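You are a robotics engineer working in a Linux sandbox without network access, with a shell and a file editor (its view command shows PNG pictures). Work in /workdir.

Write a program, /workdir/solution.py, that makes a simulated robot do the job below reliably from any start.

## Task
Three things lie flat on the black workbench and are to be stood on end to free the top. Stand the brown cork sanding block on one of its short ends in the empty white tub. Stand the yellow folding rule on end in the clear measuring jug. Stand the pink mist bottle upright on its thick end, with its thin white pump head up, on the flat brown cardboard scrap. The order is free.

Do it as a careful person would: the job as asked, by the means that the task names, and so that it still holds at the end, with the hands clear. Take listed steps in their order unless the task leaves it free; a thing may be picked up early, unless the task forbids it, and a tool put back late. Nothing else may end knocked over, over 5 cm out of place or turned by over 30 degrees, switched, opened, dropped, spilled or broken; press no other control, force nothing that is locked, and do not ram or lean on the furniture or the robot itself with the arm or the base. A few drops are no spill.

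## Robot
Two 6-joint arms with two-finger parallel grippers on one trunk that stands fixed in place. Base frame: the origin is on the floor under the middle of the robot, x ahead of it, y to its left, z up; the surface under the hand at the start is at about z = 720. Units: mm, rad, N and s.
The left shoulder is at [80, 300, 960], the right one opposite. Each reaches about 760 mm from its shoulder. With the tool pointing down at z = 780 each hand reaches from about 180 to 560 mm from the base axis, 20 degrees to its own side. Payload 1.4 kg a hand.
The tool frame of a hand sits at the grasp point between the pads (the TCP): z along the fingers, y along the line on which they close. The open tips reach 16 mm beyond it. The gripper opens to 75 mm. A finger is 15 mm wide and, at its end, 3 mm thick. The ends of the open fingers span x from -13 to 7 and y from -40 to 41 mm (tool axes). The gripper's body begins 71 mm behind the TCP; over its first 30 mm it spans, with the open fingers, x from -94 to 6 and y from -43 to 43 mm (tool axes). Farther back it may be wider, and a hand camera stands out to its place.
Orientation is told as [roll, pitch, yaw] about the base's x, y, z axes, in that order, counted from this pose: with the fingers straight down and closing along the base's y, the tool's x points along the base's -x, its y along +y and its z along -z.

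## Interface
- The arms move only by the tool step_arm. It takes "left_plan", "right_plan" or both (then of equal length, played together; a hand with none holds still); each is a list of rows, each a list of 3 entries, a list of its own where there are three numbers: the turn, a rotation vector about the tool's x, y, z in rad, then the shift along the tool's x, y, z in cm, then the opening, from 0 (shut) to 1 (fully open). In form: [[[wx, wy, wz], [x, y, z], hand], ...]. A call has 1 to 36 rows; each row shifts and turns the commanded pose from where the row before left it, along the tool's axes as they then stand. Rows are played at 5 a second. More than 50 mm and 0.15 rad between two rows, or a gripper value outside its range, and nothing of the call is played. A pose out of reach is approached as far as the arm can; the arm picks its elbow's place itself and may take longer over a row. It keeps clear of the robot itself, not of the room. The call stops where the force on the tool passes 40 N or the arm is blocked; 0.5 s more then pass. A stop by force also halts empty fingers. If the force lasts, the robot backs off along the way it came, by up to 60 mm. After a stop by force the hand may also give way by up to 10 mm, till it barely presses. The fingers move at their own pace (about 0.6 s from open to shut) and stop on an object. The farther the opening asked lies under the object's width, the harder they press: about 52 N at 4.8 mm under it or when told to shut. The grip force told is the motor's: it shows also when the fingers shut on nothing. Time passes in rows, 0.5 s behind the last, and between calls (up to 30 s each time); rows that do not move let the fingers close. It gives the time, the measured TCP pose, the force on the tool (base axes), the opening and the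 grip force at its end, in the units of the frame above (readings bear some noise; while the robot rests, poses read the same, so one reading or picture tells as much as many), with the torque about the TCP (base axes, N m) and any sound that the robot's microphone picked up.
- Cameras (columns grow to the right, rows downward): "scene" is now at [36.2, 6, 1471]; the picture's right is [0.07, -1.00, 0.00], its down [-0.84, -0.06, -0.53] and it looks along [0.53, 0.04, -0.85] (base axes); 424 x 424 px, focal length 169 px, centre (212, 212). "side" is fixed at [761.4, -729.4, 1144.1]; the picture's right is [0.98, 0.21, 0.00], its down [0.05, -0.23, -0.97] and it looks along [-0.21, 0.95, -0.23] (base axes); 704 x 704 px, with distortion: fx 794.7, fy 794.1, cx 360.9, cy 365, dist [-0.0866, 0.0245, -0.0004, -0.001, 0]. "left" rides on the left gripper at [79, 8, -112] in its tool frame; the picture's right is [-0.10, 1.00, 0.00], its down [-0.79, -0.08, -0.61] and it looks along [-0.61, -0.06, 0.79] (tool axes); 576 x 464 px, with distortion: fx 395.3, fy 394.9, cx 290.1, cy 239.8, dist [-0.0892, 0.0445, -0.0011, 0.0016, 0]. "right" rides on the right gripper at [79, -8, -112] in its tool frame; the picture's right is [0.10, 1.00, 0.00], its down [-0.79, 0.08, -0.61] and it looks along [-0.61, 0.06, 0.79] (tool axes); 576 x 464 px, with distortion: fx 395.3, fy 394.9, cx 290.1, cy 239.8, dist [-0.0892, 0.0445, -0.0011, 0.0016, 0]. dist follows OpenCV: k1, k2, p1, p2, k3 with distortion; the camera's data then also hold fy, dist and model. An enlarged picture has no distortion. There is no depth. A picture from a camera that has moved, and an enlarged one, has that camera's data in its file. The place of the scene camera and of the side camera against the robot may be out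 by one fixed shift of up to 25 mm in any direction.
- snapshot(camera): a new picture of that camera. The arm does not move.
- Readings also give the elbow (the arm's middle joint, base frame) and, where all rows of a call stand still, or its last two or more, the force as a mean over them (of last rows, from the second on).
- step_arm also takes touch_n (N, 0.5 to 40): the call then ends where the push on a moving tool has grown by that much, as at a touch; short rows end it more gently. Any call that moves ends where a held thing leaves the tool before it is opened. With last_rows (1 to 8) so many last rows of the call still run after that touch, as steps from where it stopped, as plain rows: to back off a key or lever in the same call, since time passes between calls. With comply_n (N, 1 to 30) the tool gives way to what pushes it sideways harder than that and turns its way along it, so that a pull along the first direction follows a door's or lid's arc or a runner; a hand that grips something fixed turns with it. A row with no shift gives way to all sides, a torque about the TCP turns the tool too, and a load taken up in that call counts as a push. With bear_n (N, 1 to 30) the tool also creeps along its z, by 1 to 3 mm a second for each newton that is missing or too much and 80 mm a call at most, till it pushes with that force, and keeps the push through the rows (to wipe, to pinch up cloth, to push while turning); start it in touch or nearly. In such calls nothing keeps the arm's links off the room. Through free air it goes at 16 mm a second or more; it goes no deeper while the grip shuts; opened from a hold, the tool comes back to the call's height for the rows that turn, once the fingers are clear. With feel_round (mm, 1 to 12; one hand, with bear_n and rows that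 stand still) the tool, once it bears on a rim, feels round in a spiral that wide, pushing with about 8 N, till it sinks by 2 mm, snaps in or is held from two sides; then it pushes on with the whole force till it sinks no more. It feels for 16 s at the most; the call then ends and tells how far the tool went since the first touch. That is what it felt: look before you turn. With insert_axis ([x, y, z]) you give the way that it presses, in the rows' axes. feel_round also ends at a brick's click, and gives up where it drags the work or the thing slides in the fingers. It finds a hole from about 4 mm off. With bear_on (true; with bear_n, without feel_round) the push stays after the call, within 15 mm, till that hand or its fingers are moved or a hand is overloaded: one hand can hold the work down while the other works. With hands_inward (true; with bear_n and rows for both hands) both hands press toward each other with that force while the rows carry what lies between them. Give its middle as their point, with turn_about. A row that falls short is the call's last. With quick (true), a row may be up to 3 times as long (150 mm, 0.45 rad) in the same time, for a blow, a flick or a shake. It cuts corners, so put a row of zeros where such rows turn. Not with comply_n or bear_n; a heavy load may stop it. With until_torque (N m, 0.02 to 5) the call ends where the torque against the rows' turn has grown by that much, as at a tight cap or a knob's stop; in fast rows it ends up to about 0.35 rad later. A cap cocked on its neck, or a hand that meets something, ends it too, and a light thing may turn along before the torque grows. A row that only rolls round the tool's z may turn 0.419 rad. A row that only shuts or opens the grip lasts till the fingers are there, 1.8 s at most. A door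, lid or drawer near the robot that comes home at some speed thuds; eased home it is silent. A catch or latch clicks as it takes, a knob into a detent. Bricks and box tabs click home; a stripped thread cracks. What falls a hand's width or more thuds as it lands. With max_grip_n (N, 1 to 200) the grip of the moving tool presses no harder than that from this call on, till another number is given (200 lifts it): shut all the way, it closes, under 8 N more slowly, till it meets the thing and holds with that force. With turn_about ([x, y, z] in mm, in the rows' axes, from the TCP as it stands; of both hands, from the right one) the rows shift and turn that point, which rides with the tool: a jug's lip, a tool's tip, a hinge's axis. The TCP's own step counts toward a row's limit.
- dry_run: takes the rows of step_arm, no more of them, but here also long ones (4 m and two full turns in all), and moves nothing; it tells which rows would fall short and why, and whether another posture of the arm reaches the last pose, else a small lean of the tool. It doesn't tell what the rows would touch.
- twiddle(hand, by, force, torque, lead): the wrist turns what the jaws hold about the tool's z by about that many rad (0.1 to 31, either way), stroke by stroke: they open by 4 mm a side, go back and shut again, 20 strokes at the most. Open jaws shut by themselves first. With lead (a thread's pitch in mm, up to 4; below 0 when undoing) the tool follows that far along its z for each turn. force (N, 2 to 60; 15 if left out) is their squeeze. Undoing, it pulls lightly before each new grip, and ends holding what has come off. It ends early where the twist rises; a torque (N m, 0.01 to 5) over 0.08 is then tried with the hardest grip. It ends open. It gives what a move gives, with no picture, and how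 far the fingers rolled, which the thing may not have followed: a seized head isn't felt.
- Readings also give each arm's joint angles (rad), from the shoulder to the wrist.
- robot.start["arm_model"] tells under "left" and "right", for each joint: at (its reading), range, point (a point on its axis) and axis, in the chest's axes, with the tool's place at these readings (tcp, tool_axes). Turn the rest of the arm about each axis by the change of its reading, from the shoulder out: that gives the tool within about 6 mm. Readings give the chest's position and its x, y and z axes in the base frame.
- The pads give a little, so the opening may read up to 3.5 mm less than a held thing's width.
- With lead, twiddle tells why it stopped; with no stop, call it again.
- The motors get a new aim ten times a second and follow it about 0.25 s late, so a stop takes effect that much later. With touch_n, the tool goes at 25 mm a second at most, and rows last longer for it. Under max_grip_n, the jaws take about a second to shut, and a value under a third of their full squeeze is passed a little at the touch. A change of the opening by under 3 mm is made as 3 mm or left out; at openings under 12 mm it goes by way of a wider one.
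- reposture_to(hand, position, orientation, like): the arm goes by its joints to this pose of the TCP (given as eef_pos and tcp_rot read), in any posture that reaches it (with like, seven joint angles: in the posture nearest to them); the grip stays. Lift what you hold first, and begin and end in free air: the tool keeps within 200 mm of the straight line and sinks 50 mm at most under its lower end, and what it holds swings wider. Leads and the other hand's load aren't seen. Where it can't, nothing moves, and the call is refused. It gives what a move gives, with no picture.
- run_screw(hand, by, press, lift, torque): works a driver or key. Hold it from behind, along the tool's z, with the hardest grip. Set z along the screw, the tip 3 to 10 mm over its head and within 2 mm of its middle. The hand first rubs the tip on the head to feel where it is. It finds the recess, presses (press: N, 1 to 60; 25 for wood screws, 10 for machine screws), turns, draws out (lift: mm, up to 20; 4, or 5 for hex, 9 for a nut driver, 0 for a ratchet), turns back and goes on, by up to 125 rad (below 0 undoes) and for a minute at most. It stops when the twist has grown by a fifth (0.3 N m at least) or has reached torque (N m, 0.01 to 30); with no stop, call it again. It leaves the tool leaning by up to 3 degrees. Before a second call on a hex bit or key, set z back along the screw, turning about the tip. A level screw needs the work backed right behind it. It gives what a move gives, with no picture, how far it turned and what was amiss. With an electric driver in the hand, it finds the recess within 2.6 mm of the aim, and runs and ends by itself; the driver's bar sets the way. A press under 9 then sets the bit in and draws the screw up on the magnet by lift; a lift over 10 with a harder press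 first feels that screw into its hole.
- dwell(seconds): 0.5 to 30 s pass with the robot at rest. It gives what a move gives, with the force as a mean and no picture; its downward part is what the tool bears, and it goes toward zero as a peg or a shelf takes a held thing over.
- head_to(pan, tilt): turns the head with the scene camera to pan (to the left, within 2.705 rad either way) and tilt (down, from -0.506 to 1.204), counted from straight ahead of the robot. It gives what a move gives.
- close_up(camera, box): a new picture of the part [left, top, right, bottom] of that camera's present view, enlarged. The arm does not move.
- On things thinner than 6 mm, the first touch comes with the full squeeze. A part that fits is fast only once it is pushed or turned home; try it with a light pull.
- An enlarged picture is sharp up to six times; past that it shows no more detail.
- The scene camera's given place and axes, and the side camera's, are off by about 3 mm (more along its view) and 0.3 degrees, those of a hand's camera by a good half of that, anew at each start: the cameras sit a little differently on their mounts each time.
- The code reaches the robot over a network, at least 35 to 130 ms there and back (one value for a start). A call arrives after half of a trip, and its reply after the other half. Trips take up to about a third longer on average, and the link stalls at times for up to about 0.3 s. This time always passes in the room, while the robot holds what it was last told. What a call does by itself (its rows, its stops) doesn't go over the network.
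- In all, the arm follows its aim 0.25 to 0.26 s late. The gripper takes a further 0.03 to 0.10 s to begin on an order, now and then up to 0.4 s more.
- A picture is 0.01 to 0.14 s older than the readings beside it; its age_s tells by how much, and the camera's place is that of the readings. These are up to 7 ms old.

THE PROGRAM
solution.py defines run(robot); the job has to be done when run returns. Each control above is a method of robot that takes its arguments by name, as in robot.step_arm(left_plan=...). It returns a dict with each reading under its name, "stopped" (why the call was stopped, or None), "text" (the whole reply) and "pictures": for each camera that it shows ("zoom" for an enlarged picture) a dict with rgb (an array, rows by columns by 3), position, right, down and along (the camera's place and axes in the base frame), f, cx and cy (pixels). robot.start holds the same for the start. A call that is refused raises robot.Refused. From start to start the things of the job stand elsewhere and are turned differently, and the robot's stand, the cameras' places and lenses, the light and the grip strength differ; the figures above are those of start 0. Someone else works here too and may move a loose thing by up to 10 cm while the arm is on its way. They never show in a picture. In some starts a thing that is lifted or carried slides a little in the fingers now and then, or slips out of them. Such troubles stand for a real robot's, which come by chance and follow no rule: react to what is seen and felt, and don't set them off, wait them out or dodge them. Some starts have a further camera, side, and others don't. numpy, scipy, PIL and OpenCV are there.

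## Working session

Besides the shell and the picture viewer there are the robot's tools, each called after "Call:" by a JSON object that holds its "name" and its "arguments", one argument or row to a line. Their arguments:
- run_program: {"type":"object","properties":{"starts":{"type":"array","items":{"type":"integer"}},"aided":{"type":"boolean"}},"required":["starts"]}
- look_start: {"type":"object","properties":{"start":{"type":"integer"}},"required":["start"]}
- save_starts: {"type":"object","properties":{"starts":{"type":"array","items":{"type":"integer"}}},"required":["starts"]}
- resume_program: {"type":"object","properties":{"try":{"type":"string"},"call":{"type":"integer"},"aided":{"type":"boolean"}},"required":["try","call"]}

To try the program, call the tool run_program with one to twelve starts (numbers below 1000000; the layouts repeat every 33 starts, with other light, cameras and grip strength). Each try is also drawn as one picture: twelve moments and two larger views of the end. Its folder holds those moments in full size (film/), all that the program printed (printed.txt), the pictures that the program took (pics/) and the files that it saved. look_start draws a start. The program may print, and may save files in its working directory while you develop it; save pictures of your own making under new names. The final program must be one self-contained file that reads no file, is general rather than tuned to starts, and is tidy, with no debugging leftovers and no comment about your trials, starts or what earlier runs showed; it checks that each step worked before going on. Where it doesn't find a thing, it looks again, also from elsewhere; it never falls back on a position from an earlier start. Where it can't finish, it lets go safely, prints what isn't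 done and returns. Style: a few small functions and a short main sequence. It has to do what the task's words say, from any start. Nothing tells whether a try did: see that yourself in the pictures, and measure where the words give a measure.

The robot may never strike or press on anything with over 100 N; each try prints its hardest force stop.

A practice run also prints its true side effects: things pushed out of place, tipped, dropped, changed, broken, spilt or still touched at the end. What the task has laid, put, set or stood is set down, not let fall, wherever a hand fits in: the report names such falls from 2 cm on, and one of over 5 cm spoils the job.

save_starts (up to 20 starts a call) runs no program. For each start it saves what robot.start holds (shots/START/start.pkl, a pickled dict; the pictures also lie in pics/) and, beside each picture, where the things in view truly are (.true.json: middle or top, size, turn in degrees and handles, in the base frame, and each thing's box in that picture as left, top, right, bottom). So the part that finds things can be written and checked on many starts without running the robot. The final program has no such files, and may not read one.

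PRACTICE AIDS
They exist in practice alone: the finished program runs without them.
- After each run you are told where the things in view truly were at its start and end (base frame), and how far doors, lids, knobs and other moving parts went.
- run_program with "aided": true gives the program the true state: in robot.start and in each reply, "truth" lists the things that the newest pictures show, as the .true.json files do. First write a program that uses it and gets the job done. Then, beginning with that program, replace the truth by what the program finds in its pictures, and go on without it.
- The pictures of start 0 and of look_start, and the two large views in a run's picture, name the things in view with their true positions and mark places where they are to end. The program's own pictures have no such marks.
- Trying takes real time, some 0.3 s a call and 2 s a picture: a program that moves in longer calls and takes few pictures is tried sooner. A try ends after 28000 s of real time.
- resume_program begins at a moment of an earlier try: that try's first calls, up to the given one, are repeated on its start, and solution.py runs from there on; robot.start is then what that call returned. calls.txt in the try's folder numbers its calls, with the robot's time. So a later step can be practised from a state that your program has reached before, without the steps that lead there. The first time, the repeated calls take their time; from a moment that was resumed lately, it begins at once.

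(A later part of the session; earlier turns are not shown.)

```bash
cd /workdir; cat src/e_cell.py src/f_steps.py
```

```text
# ---------------------------------------------------------------- the robot

READY = rad([0, 95, 95, 70, 0, 0])
PARKED = rad([50, 102, 103, 70, 0, 0])
LOOKOUTS = rad([[-30, 85, 85, 80, 0, 0], [-25, 74, 85, 70, 10, 50]])
STRIPS = ((-330, 200), (130, 620))  # the spans in y of the two pictures that cover the bench
WORK_AREA = (200, 900, -420, 620)


def mirrored(hand, joints):
    """A posture of the left arm, for either arm."""
    return joints * [SIDE[hand], 1, 1, 1, SIDE[hand], SIDE[hand]]


def joint_readings(reply, hand):
    tool = shift(*reply[hand + '_eef_pos'])
    tool[:3, :3] = Rotation.from_euler('xyz', reply[hand + '_tcp_rot']).as_matrix() * [-1, 1, -1]
    return Arm(hand).solve(tool)


def tool_steps(hand, path):
    tools = Arm(hand).tool(np.array(path))
    return np.array([difference(a, b) for a, b in zip(tools, tools[1:])])


def paced(hand, path, stride):
    """Joint values for each row along a path, with a soft start and end."""
    path = np.vstack([path[0], *(np.linspace(a, b, 9)[1:] for a, b in zip(path, path[1:]))])
    shifts, turns = np.linalg.norm(tool_steps(hand, path).reshape(-1, 2, 3), axis=2).T
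    way = np.r_[0, np.cumsum(np.maximum(shifts, 330 * turns))]
    count = int(way[-1] / stride) + (4 if way[-1] > 20 else 2)
    speed = np.minimum(np.minimum(np.arange(count), np.arange(count)[::-1]) + 1, 3.5)
    return np.stack([np.interp(np.cumsum(speed) / speed.sum() * way[-1], way, column) for column in path.T], -1)


class Cell:
    """The robot, and the model kept in step with it."""

    def __init__(self, robot):
        self.robot, self.overview, self.gains = robot, robot.start['pictures']['scene'], {}
        self.model = Model({hand: joint_readings(robot.start, hand) for hand in SIDE})
        self.widths = {hand: robot.start[hand + '_width'] for hand in SIDE}
        self.openings = dict.fromkeys(SIDE, FULL_OPENING)  # as last commanded
        self.aims = dict(self.model.joints)  # the joint values last commanded
        self.lags = dict.fromkeys(SIDE, 0.0)  # how far friction keeps the joints behind their aims
        self.picked_at = {}  # the tool's pose at its last grip

    def note(self, reply):
        for hand in SIDE:
            joints = joint_readings(reply, hand)
            travel = np.linalg.norm(joints - self.model.joints[hand])
            self.model.belief.forget(hand + ' play', JOINT_PLAY, keep=np.exp(-travel / 2))
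            self.model.joints[hand], self.widths[hand] = joints, reply[hand + '_width']

    def play(self, hand, steps):
        rows = [[step[3:].tolist(), (step[:3] / 10).tolist(), self.openings[hand] / FULL_OPENING] for step in steps]
        for first in range(0, len(rows), 36):
            try:
                reply = self.robot.step_arm(**{hand + '_plan': rows[first:first + 36]})
                self.note(reply)
            except self.robot.Refused as refusal:
                reply = {'stopped': f'refused: {refusal}'}
            if reply['stopped']:
                self.aims[hand], self.lags[hand] = self.model.joints[hand], 0.0
                raise Setback(f'the {hand} arm did not get through ({reply["stopped"]})')

    def grip(self, hand, opening):
        if opening != self.openings[hand]:
            self.openings[hand] = opening
            self.play(hand, np.zeros((2, 6)))

    def follow(self, hand, path, stride=34, touching=False):
        """Move through these joint values, leading each joint by its friction."""
        start = self.model.joints[hand]
        targets, aims = paced(hand, [start, *path], stride), [self.aims[hand]]
        for target, change in zip(targets, np.diff(targets, axis=0, prepend=[start])):
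            self.lags[hand] = np.clip(self.lags[hand] + 5 * change, -FRICTION, FRICTION)
            aims.append(target + self.lags[hand])
        self.play(hand, tool_steps(hand, aims))
        self.aims[hand] = aims[-1] if touching else self.model.joints[hand] + self.lags[hand]

    def glide(self, hand, *tools, stride=14):
        """Move through these tool poses; gives what is missing to the last one, in the tool's axes."""
        self.follow(hand, self.model.arm(hand).solve(np.array(tools)), stride)
        return difference(self.model.tool(hand), tools[-1])

    def travel(self, hand, end):
        for joints in route(self.model, hand, end, self.widths[hand]):
            self.follow(hand, [joints], 34 if self.openings[hand] else 28)

    def park(self, hand):
        if np.abs(self.model.joints[hand] - mirrored(hand, PARKED)).max() > 0.1:
            self.travel(hand, mirrored(hand, PARKED))

    def view(self, camera, points=None):
        """A new picture from a hand, or an enlarged one of these points from the head."""
        if camera == 'scene':
            overview = View(camera, self.overview, 1, {}, {})
            pixels = overview.project(self.model.camera(overview), np.array(points, float))
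            half = np.clip(np.ptp(pixels, axis=0).max() / 2, 36, min(overview.shape) / 2)
            middle = np.clip((pixels.min(0) + pixels.max(0)) / 2, half, np.array(overview.shape[::-1]) - half)
            box = [int(round(value)) for value in (*(middle - half), *(middle + half))]
            picture = self.robot.close_up(camera=camera, box=box)['pictures']['zoom']
        else:
            picture = self.robot.snapshot(camera=camera)['pictures'][camera]
        if camera not in self.gains:
            self.gains[camera] = colour_gains(camera, picture['rgb'])
        return View(camera, picture, self.gains[camera], dict(self.model.joints), dict(self.widths))

    def view_of(self, name):
        return self.view('scene', apply(self.model.pose(name), 1.5 * self.model.things[name].corners))

    def bench_views(self):
        return [self.view('scene', [(x, y, z) for x, z in ((240, BENCH), (880, BENCH + 160)) for y in strip])
                for strip in STRIPS]


# ---------------------------------------------------------------- looking

def track_all(model, views):
    """Follow up the things that rest on the bench; tells for each 'seen', 'moved' or None."""
    news = {}
    for name in [name for name, thing in model.things.items() if not (thing.holder or model.stands(name))]:
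        centre = model.pose(name)[None, :3, 3]
        off_centre = [np.abs(view.project(model.camera(view), centre) - view.shape[0] / 2).max() for view in views]
        for index in np.argsort(off_centre):
            news[name] = news.get(name) or model.track(views[index], name)
    return news


def lying_guesses(model, views, name):
    """Where on the bench the thing may lie: on either long side, flat or propped up."""
    for view in views:
        for thing in Thing(name).sides():
            score, *place = search(view, model.camera(view), model.hidden(view), thing, WORK_AREA)
            if score > 0.7:
                yield score - 1 - 0.15 * thing.rolled, view, thing.laid(*place)
            if score > 0.55 and name in JOBS:
                yield score - 1.2 - 0.15 * thing.rolled, view, thing.laid(*place, TUMBLED)


def standing_guesses(model, view, name):
    """The ways to stand or lean at the goal that best cover the thing's colour in a picture."""
    thing, goal, random = Thing(name), JOBS[name], np.random.default_rng(0)
    x, y, roll, pitch, yaw = random.uniform(-1, 1, (5, 20000))
    reach, lean = {'block': (25, 0.4), 'rule': (40, 0.5), 'bottle': (70, 0)}[name]
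    poses = (shift(*model.pose(goal)[:2, 3], FLOOR) @ shift(reach * x, reach * y) @ turn(X, lean * roll)
             @ turn(Y, lean * pitch) @ turn(Z, yaw * np.pi / 2 + np.pi) @ turn(Y, np.pi / 2) @ shift(-thing.size[X] / 2))
    points = 0.9 * thing.corners[thing.corners[:, X] < (0 if name == 'block' else np.inf)]
    cover = np.nan_to_num(sample(view.likeness(name), view.project(model.camera(view), apply(poses, points)))).mean(1)
    return [(0, view, thing.stood(poses[best])) for best in np.argsort(-cover)[:6] if cover[best] > 0.5]


def find(cell, views, name):
    """Search the bench and the thing's goal for a thing that is not where it was."""
    model, goal = cell.model, JOBS.get(name)
    model.things.pop(name, None)
    guesses = list(lying_guesses(model, views, name))
    if goal in model.things:
        view = cell.view('scene', model.pose(goal)[:3, 3] + np.stack(product([-110, 110], [-110, 110], [-20, 130]), -1))
        guesses += standing_guesses(model, view, name)
    return model.choose(guesses)


def survey(cell):
    """With the arms out of the way, see where all the things are and map the clutter."""
    model = cell.model
    for hand in SIDE:
        cell.park(hand)
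    views = cell.bench_views()
    news = track_all(model, views)
    for name in NAMES:
        if not (news.get(name) or model.stands(name) and model.fit(cell.view_of(name), name)):
            find(cell, views, name)
    model.clutter = map_clutter(model, views)


def centre_camera(cell, hand):
    """Learn where the hand's camera sits, across the tool by the shut fingers."""
    cell.grip(hand, 0)
    view = cell.view(hand)
    mount = np.linalg.solve(Arm(hand).tool(view.joints[hand]), view.pose)
    cell.model.mounts[hand] = shift(y=-find_slit(view, mount)) @ mount
    cell.grip(hand, FULL_OPENING)


def look_around(cell, hand):
    """Look over the bench with a hand: that shows the arm's joint offsets, and things that the head misses."""
    model, doubt = cell.model, 45
    for posture in LOOKOUTS:
        cell.travel(hand, mirrored(hand, posture))
        if hand not in model.mounts:
            centre_camera(cell, hand)
        view, news = cell.view(hand), track_all(model, cell.bench_views())
        for name in sorted(filter(news.get, news), key=lambda name: np.linalg.norm(model.pose(name) - view.pose)):
            if model.track(view, name, doubt) == 'seen':
                doubt = 20
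        for name in NAMES:
            if name not in model.things:
                find(cell, [view], name)
    cell.park(hand)


def is_held(cell, hand, name):
    return cell.openings[hand] == 0 and -6 < cell.widths[hand] - cell.model.things[name].size[Y] < 14


def look_at_load(cell, hand, name):
    """Make sure that the thing is still held, and see whether it has slid in the fingers."""
    if not is_held(cell, hand, name):
        raise Setback(f'the {name} is not in the fingers')
    thing, view, in_hand = cell.model.things[name], cell.view(hand), np.linalg.inv(cell.model.hold(name))
    cell.model.choose([(0, view, thing.placed(None, in_hand, thing.spread, hand)),
                       (-0.08, view, thing.placed(None, in_hand, np.maximum(thing.spread, SLIDING), hand))])
    cell.model.things[name].spread = thing.spread


def is_done(model, name):
    """Whether the thing stands on its end, with its foot in or on its goal."""
    if not (model.stands(name) and JOBS[name] in model.things):
        return False
    pose, goal = model.pose(name), JOBS[name]
    foot = apply(np.linalg.inv(model.pose(goal)), model.things[name].foot(pose)[None])[0, :2]
    if goal in VESSELS:
        return np.linalg.norm(foot) < VESSELS[goal][0] and (name == 'rule' or abs(pose[Z, X]) > np.cos(rad(18)))
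    return (np.abs(foot) < model.things[goal].size[:2] / 2 - 8).all() and -pose[Z, X] > np.cos(rad(18))


# ---------------------------------------------------------------- handling

def approach(cell, name):
    """Bring a hand above the thing, starting over whenever something has been moved meanwhile."""
    model = cell.model
    for _ in range(4):
        plan = plan_pick(model, name)
        for hand in set(SIDE) - {plan.hand}:
            cell.park(hand)
        cell.grip(plan.hand, opening_for(model.things[name]))
        cell.travel(plan.hand, model.arm(plan.hand).solve(model.pose(name) @ plan.hold @ shift(z=-BACK_OFF)) + RAISE)
        view = cell.view(plan.hand)
        news = [*track_all(model, cell.bench_views()).values(), model.track(view, name)]
        if 'moved' not in news and pick_cost(model, plan.hand, name, model.pose(name) @ plan.hold[None])[0] < np.inf:
            return plan
    raise Setback(f'the hand found no place above the {name}')


def straddle(cell, name, plan):
    """Lower the open fingers on either side of the thing, lining them up before they pass its top."""
    model, hand = cell.model, plan.hand

    def go(back):
        return cell.glide(hand, model.pose(name) @ plan.hold @ shift(z=-back))

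    go(BACK_OFF)
    if model.track(cell.view(hand), name) != 'seen':
        raise Setback(f'the {name} is not under the hand')
    for back in (38, 35, 32, 30):
        if abs(go(back)[Y]) < 1.2:
            break
    for back in (22, 12, 0):
        if go(back)[Z] > 6:
            raise Setback(f'the fingers do not get down beside the {name}')
    if model.track(cell.view(hand), name) == 'moved':
        raise Setback(f'the {name} has been moved')


def pick(cell, name, plan):
    model, hand = cell.model, plan.hand
    straddle(cell, name, plan)
    cell.grip(hand, 0)
    cell.picked_at[hand] = model.tool(hand)
    model.take_up(name, hand, cell.widths[hand], IN_HAND if plan.direct else ASKEW)
    lifted = model.arm(hand).solve(shift(z=25) @ model.tool(hand))
    cell.follow(hand, [lifted, lifted + RAISE / 2], 14)
    look_at_load(cell, hand, name)


def carry(cell, hand, name, ways):
    """Bring the held thing above its place; gives the tool poses that lead down from there."""
    model = cell.model
    for attempt in range(5):
        (tools,), (cost,) = ways(model.hold(name)[None])
        away = np.abs(model.arm(hand).solve(tools[:, 0]) - model.joints[hand]).max(1)
        best = (cost + (3 * np.minimum(away, 0.2) if attempt else 0)).argmin()
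        if cost[best] == np.inf:
            break
        if attempt and np.linalg.norm(difference(model.tool(hand), tools[best, 0]) * [1, 1, 1, 200, 200, 200]) < 18:
            return tools[best]
        cell.travel(hand, model.arm(hand).solve(tools[best, 0]))
        look_at_load(cell, hand, name)
        track_all(model, cell.bench_views())
        model.fit(cell.view_of(name), name)
    raise Setback(f'there is no way to set the {name} down')


def descend(cell, hand, way):
    """Go down a way in steps until the soft arm is held up, and ease off; tells the height above the way's end."""
    model, end = cell.model, way[-1, Z, 3]
    way = np.array([*way, shift(z=-24) @ way[-1]])
    levels, joints = way[::-1, Z, 3] - end, model.arm(hand).solve(way[::-1])
    for level in [*np.linspace(levels[-1], 12, int(levels[-1] / 16) + 1), *range(8, -24, -4)]:
        cell.follow(hand, [[np.interp(level, levels, column) for column in joints.T]], 14, touching=level < 12)
        if model.tool(hand)[Z, 3] - end - level > (3 if level < 12 else 8):
            break
    cell.follow(hand, [model.joints[hand]], touching=True)
    return model.tool(hand)[Z, 3] - end


def set_down(cell, hand, name, ways):
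    """Carry the thing to its place and lower it till it rests there; go up again if the place has changed."""
    model = cell.model
    for _ in range(3):
        way = carry(cell, hand, name, ways)
        height = descend(cell, hand, way)
        if height < 14 and track_all(model, cell.bench_views())[JOBS[name]] != 'moved':
            return
        cell.glide(hand, *(tool for tool in way[:0:-1] if tool[Z, 3] > way[-1, Z, 3] + height), way[0])
    raise Setback(f'the {name} does not come to rest')


def back_away(cell, hand):
    back = cell.model.arm(hand).solve(cell.model.tool(hand) @ shift(z=np.array([-20, -BACK_OFF])))
    cell.follow(hand, [*back, back[-1] + RAISE], 18)


def let_lie(cell, hand, name):
    thing, pose = cell.model.things[name], cell.model.pose(name)
    cell.model.put(thing.laid(*pose[:2, 3], heading(pose)))
    cell.grip(hand, opening_for(thing))
    back_away(cell, hand)


def stand(cell, hand, name):
    model = cell.model
    set_down(cell, hand, name, lambda holds: ways_to_stand(model, hand, name, holds))
    model.put(model.things[name].stood(model.pose(name)))
    cell.grip(hand, opening_for(model.things[name]))
    cell.glide(hand, withdrawn(model.tool(hand)), stride=10)


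def lay(cell, hand, name):
    spots = handy_spots(cell.model, name, direct_grasps(cell.model, name))
    set_down(cell, hand, name, lambda holds: ways_to_lay(cell.model, hand, name, holds, spots))
    let_lie(cell, hand, name)


def put_back(cell, hand, name):
    """Return the held thing to where it was picked up."""
    way = shift(z=np.array([60, 30, 0])) @ cell.picked_at[hand]
    cell.travel(hand, cell.model.arm(hand).solve(way[0]))
    descend(cell, hand, way)
    let_lie(cell, hand, name)


def free_hand(cell, hand):
    """After a setback: put back what the hand still holds, or draw it away from whatever it is at."""
    model = cell.model
    for name in held_by(model, hand):
        if is_held(cell, hand, name):
            return put_back(cell, hand, name)
        del model.things[name]
    if model.tool(hand)[Z, 3] < BENCH + 130:
        cell.grip(hand, max(cell.openings[hand], 30))
        back_away(cell, hand)
    cell.grip(hand, FULL_OPENING)


def attempt(step, *arguments):
    """Run a step; tells whether it went through."""
    try:
        step(*arguments)
    except Setback as setback:
        print(f'{step.__name__}: {setback}')
        return False
    return True


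def advance(cell, name):
    """Pick the thing up and either stand it at its goal or lay it somewhere handier."""
    plan = approach(cell, name)
    pick(cell, name, plan)
    (stand if plan.direct else lay)(cell, plan.hand, name)


def take_stock(cell):
    """Survey the bench, and look for whatever is missing from elsewhere."""
    survey(cell)
    for hand in SIDE:
        if hand not in cell.model.mounts or len(cell.model.things) < len(NAMES):
            look_around(cell, hand)


def run(robot):
    cell = Cell(robot)
    model, tries = cell.model, dict.fromkeys(JOBS, 0)
    for hand in SIDE:
        attempt(cell.follow, hand, [READY, mirrored(hand, PARKED)])
    while True:
        attempt(take_stock, cell)
        open_jobs = [name for name in JOBS if not is_done(model, name) and tries[name] < 10]
        if not open_jobs:
            break
        name = min(open_jobs, key=lambda name: tries[name] // 5)
        tries[name] += 1
        if not (name in model.things and JOBS[name] in model.things):
            tries[name] += 4
        elif not attempt(advance, cell, name):
            for hand in SIDE:
                any(attempt(free_hand, cell, hand) for _ in range(3))
    for name in JOBS:
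        if not is_done(model, name):
            print(f'Not done: the {name} does not stand at the {JOBS[name]}.')
```

```bash
cd /workdir; cat debug.py; cat build.sh; cat vv.py; ls runs
```

```text
# ======== development only
import functools, pickle, time, traceback, sys
np.set_printoptions(suppress=True, linewidth=200, precision=1)
TN = {'block':'sanding block','tub':'small tub','rule':'folding rule','jug':'measuring jug','bottle':'mist bottle','cardboard':'cardboard scrap'}
D = {'truth': {}, 'n': 0, 'pics': 0, 'views': [], 'moves': []}
LOG = open('log.txt', 'w')
def log(*a): print('[%d p%d]' % (D['n'], D['pics']), *a, file=LOG, flush=True)
def wrap(owner, fname, after=None, before=None):
    f = owner[fname] if isinstance(owner, dict) else getattr(owner, fname)
    @functools.wraps(f)
    def g(*a, **k):
        if before: before(*a, **k)
        r = f(*a, **k)
        if after: after(r, *a, **k)
        return r
    if isinstance(owner, dict): owner[fname] = g
    else: setattr(owner, fname, g)
def terr(m, n):
    t = D['truth'].get(TN[n])
    if not t or n not in m.things: return ''
    P = m.pose(n); c = P[:3, 3] + {'jug': 15, 'bottle': -2}.get(n, 0) * P[:3, 0]
    return 'err %s tilt %s/%.0f' % (c - t['centre'], t.get('tilt'), np.degrees(np.arcsin(min(1, abs(P[2, 0])))))
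def _note(reply, *a, **k):
    D['n'] += 1; self = D['cell']
    if 'left_force' in reply: D['reply'] = reply
    if reply.get('pictures'): D['pics'] += 1
    for t in reply.get('truth') or []:
        old = D['truth'].get(t['name'])
        if old and np.abs(np.array(old['centre']) - t['centre']).max() > 4 and not any(TN[n] == t['name'] and th.holder for n, th in self.model.things.items()) and t['name'] not in ('pump head', 'mist button', 'lid', 'wood chip'):
            log('TRUTH', t['name'], old['centre'], '->', t['centre'], t.get('yaw'), t.get('tilt'))
        D['truth'][t['name']] = t
    txt = reply.get('text', '')
    for line in txt.split('\n'):
        if 'sound' in line or 'heard' in line: log('SOUND', line)
wrap(Cell, '__init__', lambda r, self, robot: D.update(cell=self))
class Spy:
    def __init__(self, robot): self.robot = robot
    def __getattr__(self, name):
        f = getattr(self.robot, name)
        if name in ('start', 'Refused'): return f
        def g(**k):
            r = f(**k); _note(r)
            if name == 'step_arm':
                c = D['cell']; m = c.model
                held = {n: (copy.deepcopy(t.rest), m.belief[n].copy()) for n, t in m.things.items() if t.holder}
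                D['moves'].append((k, {a: b for a, b in r.items() if a not in ('pictures', 'truth')}, {h: m.arm(h).offset.copy() for h in SIDE}, held, {t['name']: t for t in r.get('truth') or [] if t['name'] in TN.values()}))
                if r['stopped']: log('STOPPED', r['stopped'])
            return r
        return g
def _view(v, self, *a, **k):
    D['views'].append((D['n'], v.camera, v.picture, dict(v.joints), dict(v.openings), copy.deepcopy(self.model.things), copy.deepcopy(self.model.belief), dict(self.gains), dict(D['truth']), dict(self.model.home), dict(self.model.mounts)))
wrap(Cell, 'view', _view)
def _fit(r, self, view, name, *a, **k):
    if self.things[name].holder or self.stands(name) or (not r and self.quality) or self is not D['cell'].model and D['pics'] > 6: log('fit' if self is D['cell'].model else '  try', view.camera, name, 'ok' if r else 'NO', 'q%.2f s%.0f' % (self.quality, self.surprise), terr(self, name), self.belief[name] * [1, 1, 1, 57, 57, 57] if self.things[name].holder else 'rolled' * self.things[name].rolled)
wrap(Model, 'fit', _fit)
def _track(r, self, view, name, *a, **k):
    if r == 'moved' or (view.camera != 'scene' and not a): log('track', view.camera, name, r, 'q%.2f s%.0f' % (self.quality, self.surprise), terr(self, name))
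wrap(Model, 'track', _track)
def _plan(p, m, n):
    H = p.hold; log('PLAN', n, p.hand, 'direct' if p.direct else 'fetch', 'a%d b%d u%d c%.2f' % (round(np.degrees(np.arcsin(H[0, 2] * np.sign(H[0, 0])))), round(np.degrees(np.arcsin(H[2, 1]))), H[0, 3], p.cost), m.pose(n)[:2, 3])
wrap(globals(), 'plan_pick', _plan)
wrap(Cell, 'glide', lambda r, self, hand, *a, **k: log('glide', hand, 'miss', r[:3], 'F', D['reply'][hand + '_force']))
def _follow(r, self, hand, path, stride=34, touching=False):
    if sys._getframe(2).f_code.co_name == 'descend': D.setdefault('steps', []).append((self.model.tool(hand) - self.model.arm(hand).tool(np.array(path[-1])))[:3, 3])
wrap(Cell, 'follow', _follow)
def _descend(r, cell, hand, way):
    S = np.array(D.pop('steps'))[:-1]; n = held_by(cell.model, hand)[0]
    log('descend %.1f' % r, 'lag z', S[:, 2], 'xy', np.hypot(S[:, 0], S[:, 1]).round().astype(int), 'F', D['reply'][hand + '_force'], terr(cell.model, n))
wrap(globals(), 'descend', _descend)
wrap(globals(), 'find', lambda r, c, v, n: log('find', n, r, terr(c.model, n)) if (not r or D['pics'] > 6) else None)
wrap(globals(), 'find_slit', lambda r, *a: log('slit %.1f' % r))
wrap(globals(), 'look_around', lambda r, c, h: log('calib', h, np.degrees(c.model.belief[h]), np.degrees(np.sqrt(np.diag(c.model.belief.prior([h])[2]))), terr(c.model, 'block')))
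wrap(Model, 'take_up', lambda r, self, n, h, w, s: log('grip', n, 'width', w))
wrap(globals(), 'carry', lambda w, c, h, n, ways: log('carry end', w[-1][:3, 3], 'q', np.degrees(c.model.arm(h).solve(w[-1])).round(), 'fix', w[0][:3, 3] - c.model.tool(h)[:3, 3]))
wrap(Setback, '__init__', lambda r, self, msg: log('SETBACK', msg))
VERBOSE = True
_run = run
def run(robot):
    try: _run(Spy(robot))
    except Exception: traceback.print_exc(file=sys.stdout)
    log('END', {n: (t['centre'], t.get('tilt')) for n, t in D['truth'].items() if n in TN.values()})
    pickle.dump(({a: b for a, b in robot.start.items() if a != 'pictures'}, D['moves']), open('moves.pkl', 'wb'))
    pickle.dump([v[:5] + ({n: t.__dict__ for n, t in v[5].items()}, v[6].__dict__) + v[7:] for v in D['views']], open('views.pkl', 'wb'))
#!/bin/bash
cd /workdir; cat src/*.py > solution.py; [ "$1" = final ] || cat debug.py >> solution.py; python -c "import ast;ast.parse(open('solution.py').read())"; wc -l solution.py
# usage: python vv.py run pic-numbers... : draws the model's prior on those pictures
import sys,glob,pickle
from t_find import *
def load(run):
    return pickle.load(open(glob.glob(f'runs/{run}*/views.pkl')[0],'rb'))
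def state(rec):
    n,cam,pic,J,O,things,bel,gains,T=rec; m=Model(); m.joints=dict(J); m.belief.__dict__.update(copy.deepcopy(bel))
    for k,d in things.items():
        t=Thing(k); t.__dict__.update(copy.deepcopy(d)); m.things[k]=t
    return m,View(cam,pic,gains[cam],J,O),T
def sheet(ims,cols=3,size=(480,400)):
    out=[]
    for im in ims:
        k=min(size[0]/im.shape[1],size[1]/im.shape[0]); im=cv2.resize(im,None,fx=k,fy=k,interpolation=cv2.INTER_AREA)
        out.append(np.pad(im,((0,size[1]-im.shape[0]),(0,size[0]-im.shape[1]),(0,0))))
    cols=min(cols,len(out))
    while len(out)%cols: out.append(0*out[0])
    cv2.imwrite('m.png',np.vstack([np.hstack(out[k:k+cols]) for k in range(0,len(out),cols)])[:,:,::-1])
if __name__=='__main__':
    ims=[]
    for a in sys.argv[1:]:
        if '_' in a: V=load(a); continue
        m,v,T=state(V[int(a)-1]); im=draw(m,v); h=m.hidden(v,NAMES)
        cv2.drawContours(im,cv2.findContours(h.astype(np.uint8),cv2.RETR_LIST,cv2.CHAIN_APPROX_SIMPLE)[0],-1,(255,0,0),1)
        cv2.putText(im,a,(5,20),0,0.7,(255,255,255),2); ims.append(im)
    sheet(ims)
003_start0
004_start0
005_start23
005_start4
006_start34
006_start39
006_start41
006_start43
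006_start50
006_start51
006_start52
006_start54
006_start62
006_start64
007_start32
008_start32
009_start32
010_start32
010_start5
010_start9
011_start13
011_start17
011_start18
011_start20
011_start21
011_start22
011_start30
011_start6
012_start17
012_start5
012_start6
012_start9
```

```bash
cd /workdir; cat t_find.py; sed -i "s/track_all(model, cell.bench_views())\[JOBS\[name\]\] != 'moved'/track_all(model, cell.bench_views()).get(JOBS[name]) != 'moved'/" src/f_steps.py; ./build.sh
```

```text
import sys,time,pickle,glob
exec(''.join(open(f).read() for f in sorted(glob.glob('src/[abcd]_*.py'))))
np.set_printoptions(suppress=True,linewidth=200)
TN={'block':'sanding block','tub':'small tub','rule':'folding rule','jug':'measuring jug','bottle':'mist bottle','cardboard':'cardboard scrap'}
def rpose(r,h):
    T=shift(*r[h+'_eef_pos']); T[:3,:3]=Rotation.from_euler('xyz',r[h+'_tcp_rot']).as_matrix()@np.diag([-1.,1,-1]); return T
def true(T,n):
    t=T[TN[n]]; yaw=rad(t['yaw']+(90 if n=='bottle' else 0)); c=np.array(t['centre'][:2])+{'jug':-15,'bottle':2}.get(n,0)*np.array([np.cos(yaw),np.sin(yaw)]); return c,yaw
def report(m,T):
    s=''
    for n in NAMES:
        if n in m.things:
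            P=m.pose(n); c,yaw=true(T,n); k=360 if n in('jug','bottle') else 180
            s+=' %s %s %s'%(n[:3],(P[:2,3]-c).round(1),'' if n=='tub' else round((np.degrees(np.arctan2(P[1,0],P[0,0])-yaw)+k/2)%k-k/2,1))
    return s
def draw(m,v):
    im=v.picture['rgb'].copy()
    for n,t in m.things.items():
        uv=v.project(m.camera(v),apply(m.pose(n),t.corners))
        if np.isfinite(uv).all(): cv2.polylines(im,[cv2.convexHull(((uv-0.5)*16).astype(np.int32))],True,(0,255,0),1,cv2.LINE_AA,4)
    return im
if __name__=='__main__':
 ims=[]
 for run in sorted(glob.glob('runs/00[56]_start*')):
    o=pickle.load(open(run+'/out.pkl','rb')); T=o['truth']; m=Model(); m.quality=m.surprise=0; t0=time.time()
    J={h:rad([55*SIDE[h],100,115,55,0,0]) for h in SIDE}; O={h:75 for h in SIDE}; m.joints=dict(J)
    g=colour_gains('scene',o['wide'][1]['rgb'])
    W=[View('scene',p,g,J,O) for p in o['wide']]; line=run[-7:]+' %s'%g.round(2)
    for n in NAMES:
        th=Thing(n); sc,x,y,yaw=max(search(v,m.camera(v),m.hidden(v),th,(230,900,-420,620)) for v in W)
        m.put(th,shift(x,y,BENCH),turn(Z,yaw)@shift(z=th.size[2]/2),LYING)
        v=View('scene',o['near'][TN[n]],g,J,O); ok=m.fit(v,n,ignore=('cardboard','jug'))
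        if n in EXTRAS: m.face(v,n)
        alt=max(search(v,m.camera(v),m.hidden(v),th,(230,900,-420,620)) for v in W)[0] if len(sys.argv)>1 else 0
        line+=' | %s %.2f/%.2f q%.2f%s'%(n[:3],sc,alt,m.quality,'' if ok else ' FAIL')
    print(line); print('    scene',report(m,T))
    line='    '
    for h in SIDE:
      for hh,name,r,pic in [w for w in o['views'] if w[0]==h][:3]:
        J=dict(J); J[h]=solve_arm(h,rpose(r,h)); m.joints=dict(J); m.belief.forget(h+' play',JOINT_PLAY)
        v=View(h,pic,colour_gains(h,pic['rgb']),J,O); n0=[k for k in TN if TN[k]==name][0]; th=m.things[n0]; P=m.pose(n0)
        sc,x,y,yaw=search(v,m.camera(v),m.hidden(v,NAMES),th,(P[0,3]-60,P[0,3]+60,P[1,3]-60,P[1,3]+60))
        if np.cos(yaw)*P[0,0]+np.sin(yaw)*P[1,0]<0: yaw+=np.pi
        ok=m.fit(v,n0,shift(x,y,P[2,3])@turn(Z,yaw),ignore=NAMES); line+=' %s:%s %.2f q%.2f s%.0f%s'%(h[0],n0[:3],sc,m.quality,m.surprise,'' if ok else ' FAIL')
        line+=' +'+''.join(n[0] for n in NAMES if n!=n0 and ok and m.fit(v,n))
        if not ok: ims.append(draw(m,v))
        J[h]=rad([55*SIDE[h],100,115,55,0,0])
    print(line); print('    hand ',report(m,T),'%.0fs'%(time.time()-t0))
 if ims:
    while len(ims)%3: ims.append(0*ims[0])
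    cv2.imwrite('m.png',np.vstack([np.hstack(ims[k:k+3]) for k in range(0,min(len(ims),6),3)])[:,:,::-1])
1289 solution.py
```

Call:
{"name": "run_program", "arguments": {
  "starts": [100,103],
  "aided": true
}}

```text
start 100: the program ran to its end; ended at 299 s after 233 calls; force stops 0; side effects: none; picture: runs/013_start100/film.png
truly, at the start (base frame, mm): sanding block middle [524.0, 107.0, 735.0], turned 11.0 degrees; small tub middle [463.0, -40.0, 770.0], turned -89.0 degrees; folding rule middle [426.0, 219.0, 737.0], turned -2.0 degrees; measuring jug middle [693.0, 129.0, 792.0], turned 105.0 degrees; mist bottle middle [350.0, -4.0, 737.0], turned 0.0 degrees; cardboard scrap middle [438.0, 368.0, 722.0], turned -174.0 degrees; lid middle [445.0, -390.0, 768.0], turned -90.0 degrees; waxing sponge middle [450.0, -290.0, 735.0]; body butter jar middle [445.0, -390.0, 745.0], turned -90.0 degrees; tin of wax middle [455.0, -180.0, 740.0], turned -90.0 degrees; lid middle [445.0, -500.0, 864.0], turned -90.0 degrees; comb middle [535.0, -290.0, 722.0], turned -85.0 degrees; hair spray can middle [445.0, -500.0, 797.0], turned -90.0 degrees; spray cleaner trigger middle [625.0, -200.0, 900.0], turned to -0.0 degrees (shut 0.0, open 20.0); spray cleaner middle [630.0, -230.0, 832.0], turned -80.0 degrees; mist button middle [350.0, -86.0, 737.0], slid to -0.0 (shut 0.0, open 5.0)
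truly, at the end (base frame, mm): sanding block middle [466.0, -41.0, 779.0], turned -92.0 degrees; small tub middle [463.0, -40.0, 770.0], turned -89.0 degrees; folding rule middle [708.0, 115.0, 841.0], turned 70.0 degrees; measuring jug middle [693.0, 129.0, 792.0], turned 105.0 degrees; mist bottle middle [439.0, 369.0, 778.0], turned 50.0 degrees; cardboard scrap middle [438.0, 368.0, 722.0], turned -174.0 degrees; lid middle [445.0, -500.0, 864.0], turned -90.0 degrees; mist button middle [439.0, 369.0, 860.0], slid to -0.0 (shut 0.0, open 5.0); pump head middle [439.0, 369.0, 792.0], turned 50.0 degrees; hair spray can middle [445.0, -500.0, 797.0], turned -90.0 degrees; lid middle [445.0, -390.0, 768.0], turned -90.0 degrees; body butter jar middle [445.0, -390.0, 745.0], turned -90.0 degrees; lid middle [535.0, -515.0, 794.0], turned -90.0 degrees; oil dropper bottle middle [535.0, -515.0, 760.0], turned -90.0 degrees; waxing sponge middle [450.0, -290.0, 735.0]; small scrubbing brush middle [445.0, 793.0, 737.0], turned 2.0 degrees
truly, parts that move: spray cleaner trigger turns from 0 (shut) to 20 (open) degrees: -0 at the start, -0 to -0 on the way, -0 at the end; mist button slides from 0 (shut) to 5 (open) mm: -0 at the start, -0 to -0 on the way, -0 at the end

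start 103: the program ran to its end; ended at 339 s after 254 calls; force stops 0; side effects: none; picture: runs/013_start103/film.png
truly, at the start (base frame, mm): sanding block middle [427.0, 103.0, 735.0], turned -72.0 degrees; small tub middle [545.0, -74.0, 770.0], turned -170.0 degrees; folding rule middle [517.0, 350.0, 737.0], turned 24.0 degrees; measuring jug middle [711.0, 108.0, 792.0], turned 48.0 degrees; mist bottle middle [350.0, -54.0, 737.0], turned 0.0 degrees; cardboard scrap middle [441.0, 224.0, 722.0], turned 28.0 degrees; waxing sponge middle [450.0, -340.0, 735.0]; tin of wax middle [455.0, -230.0, 740.0], turned -90.0 degrees; lid middle [445.0, -440.0, 768.0], turned -90.0 degrees; body butter jar middle [445.0, -440.0, 745.0], turned -90.0 degrees; comb middle [535.0, -340.0, 722.0], turned -85.0 degrees; mist button middle [350.0, -136.0, 737.0], slid to -0.0 (shut 0.0, open 5.0); spray cleaner trigger middle [625.0, -250.0, 900.0], turned to -0.0 degrees (shut 0.0, open 20.0); pump head middle [350.0, -68.0, 737.0], turned 0.0 degrees; spray cleaner middle [630.0, -280.0, 832.0], turned -80.0 degrees; lid middle [445.0, -550.0, 864.0], turned -90.0 degrees
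truly, at the end (base frame, mm): sanding block middle [544.0, -76.0, 779.0], turned -177.0 degrees; small tub middle [545.0, -74.0, 770.0], turned -170.0 degrees; folding rule middle [712.0, 99.0, 841.0], turned 14.0 degrees; measuring jug middle [711.0, 108.0, 792.0], turned 48.0 degrees; mist bottle middle [439.0, 229.0, 778.0], turned 145.0 degrees; cardboard scrap middle [441.0, 224.0, 722.0], turned 28.0 degrees; lid middle [445.0, -550.0, 864.0], turned -90.0 degrees; hair spray can middle [445.0, -550.0, 797.0], turned -90.0 degrees; lid middle [445.0, -440.0, 768.0], turned -90.0 degrees; body butter jar middle [445.0, -440.0, 745.0], turned -90.0 degrees; mist button middle [439.0, 229.0, 860.0], slid to -0.0 (shut 0.0, open 5.0); waxing sponge middle [450.0, -340.0, 735.0]; lid middle [535.0, -565.0, 794.0], turned -90.0 degrees; pump head middle [439.0, 229.0, 792.0], turned 145.0 degrees; oil dropper bottle middle [535.0, -565.0, 760.0], turned -90.0 degrees; small scrubbing brush middle [445.0, 743.0, 737.0], turned 2.0 degrees
truly, parts that move: mist button slides from 0 (shut) to 5 (open) mm: -0 at the start, -0 to -0 on the way, -0 at the end; spray cleaner trigger turns from 0 (shut) to 20 (open) degrees: -0 at the start, -0 to -0 on the way, -0 at the end; plywood drawer slides from 0 (shut) to 190 (open) mm: 0 at the start, 0 to 0 on the way, 0 at the end
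advance: the rule has been moved
```

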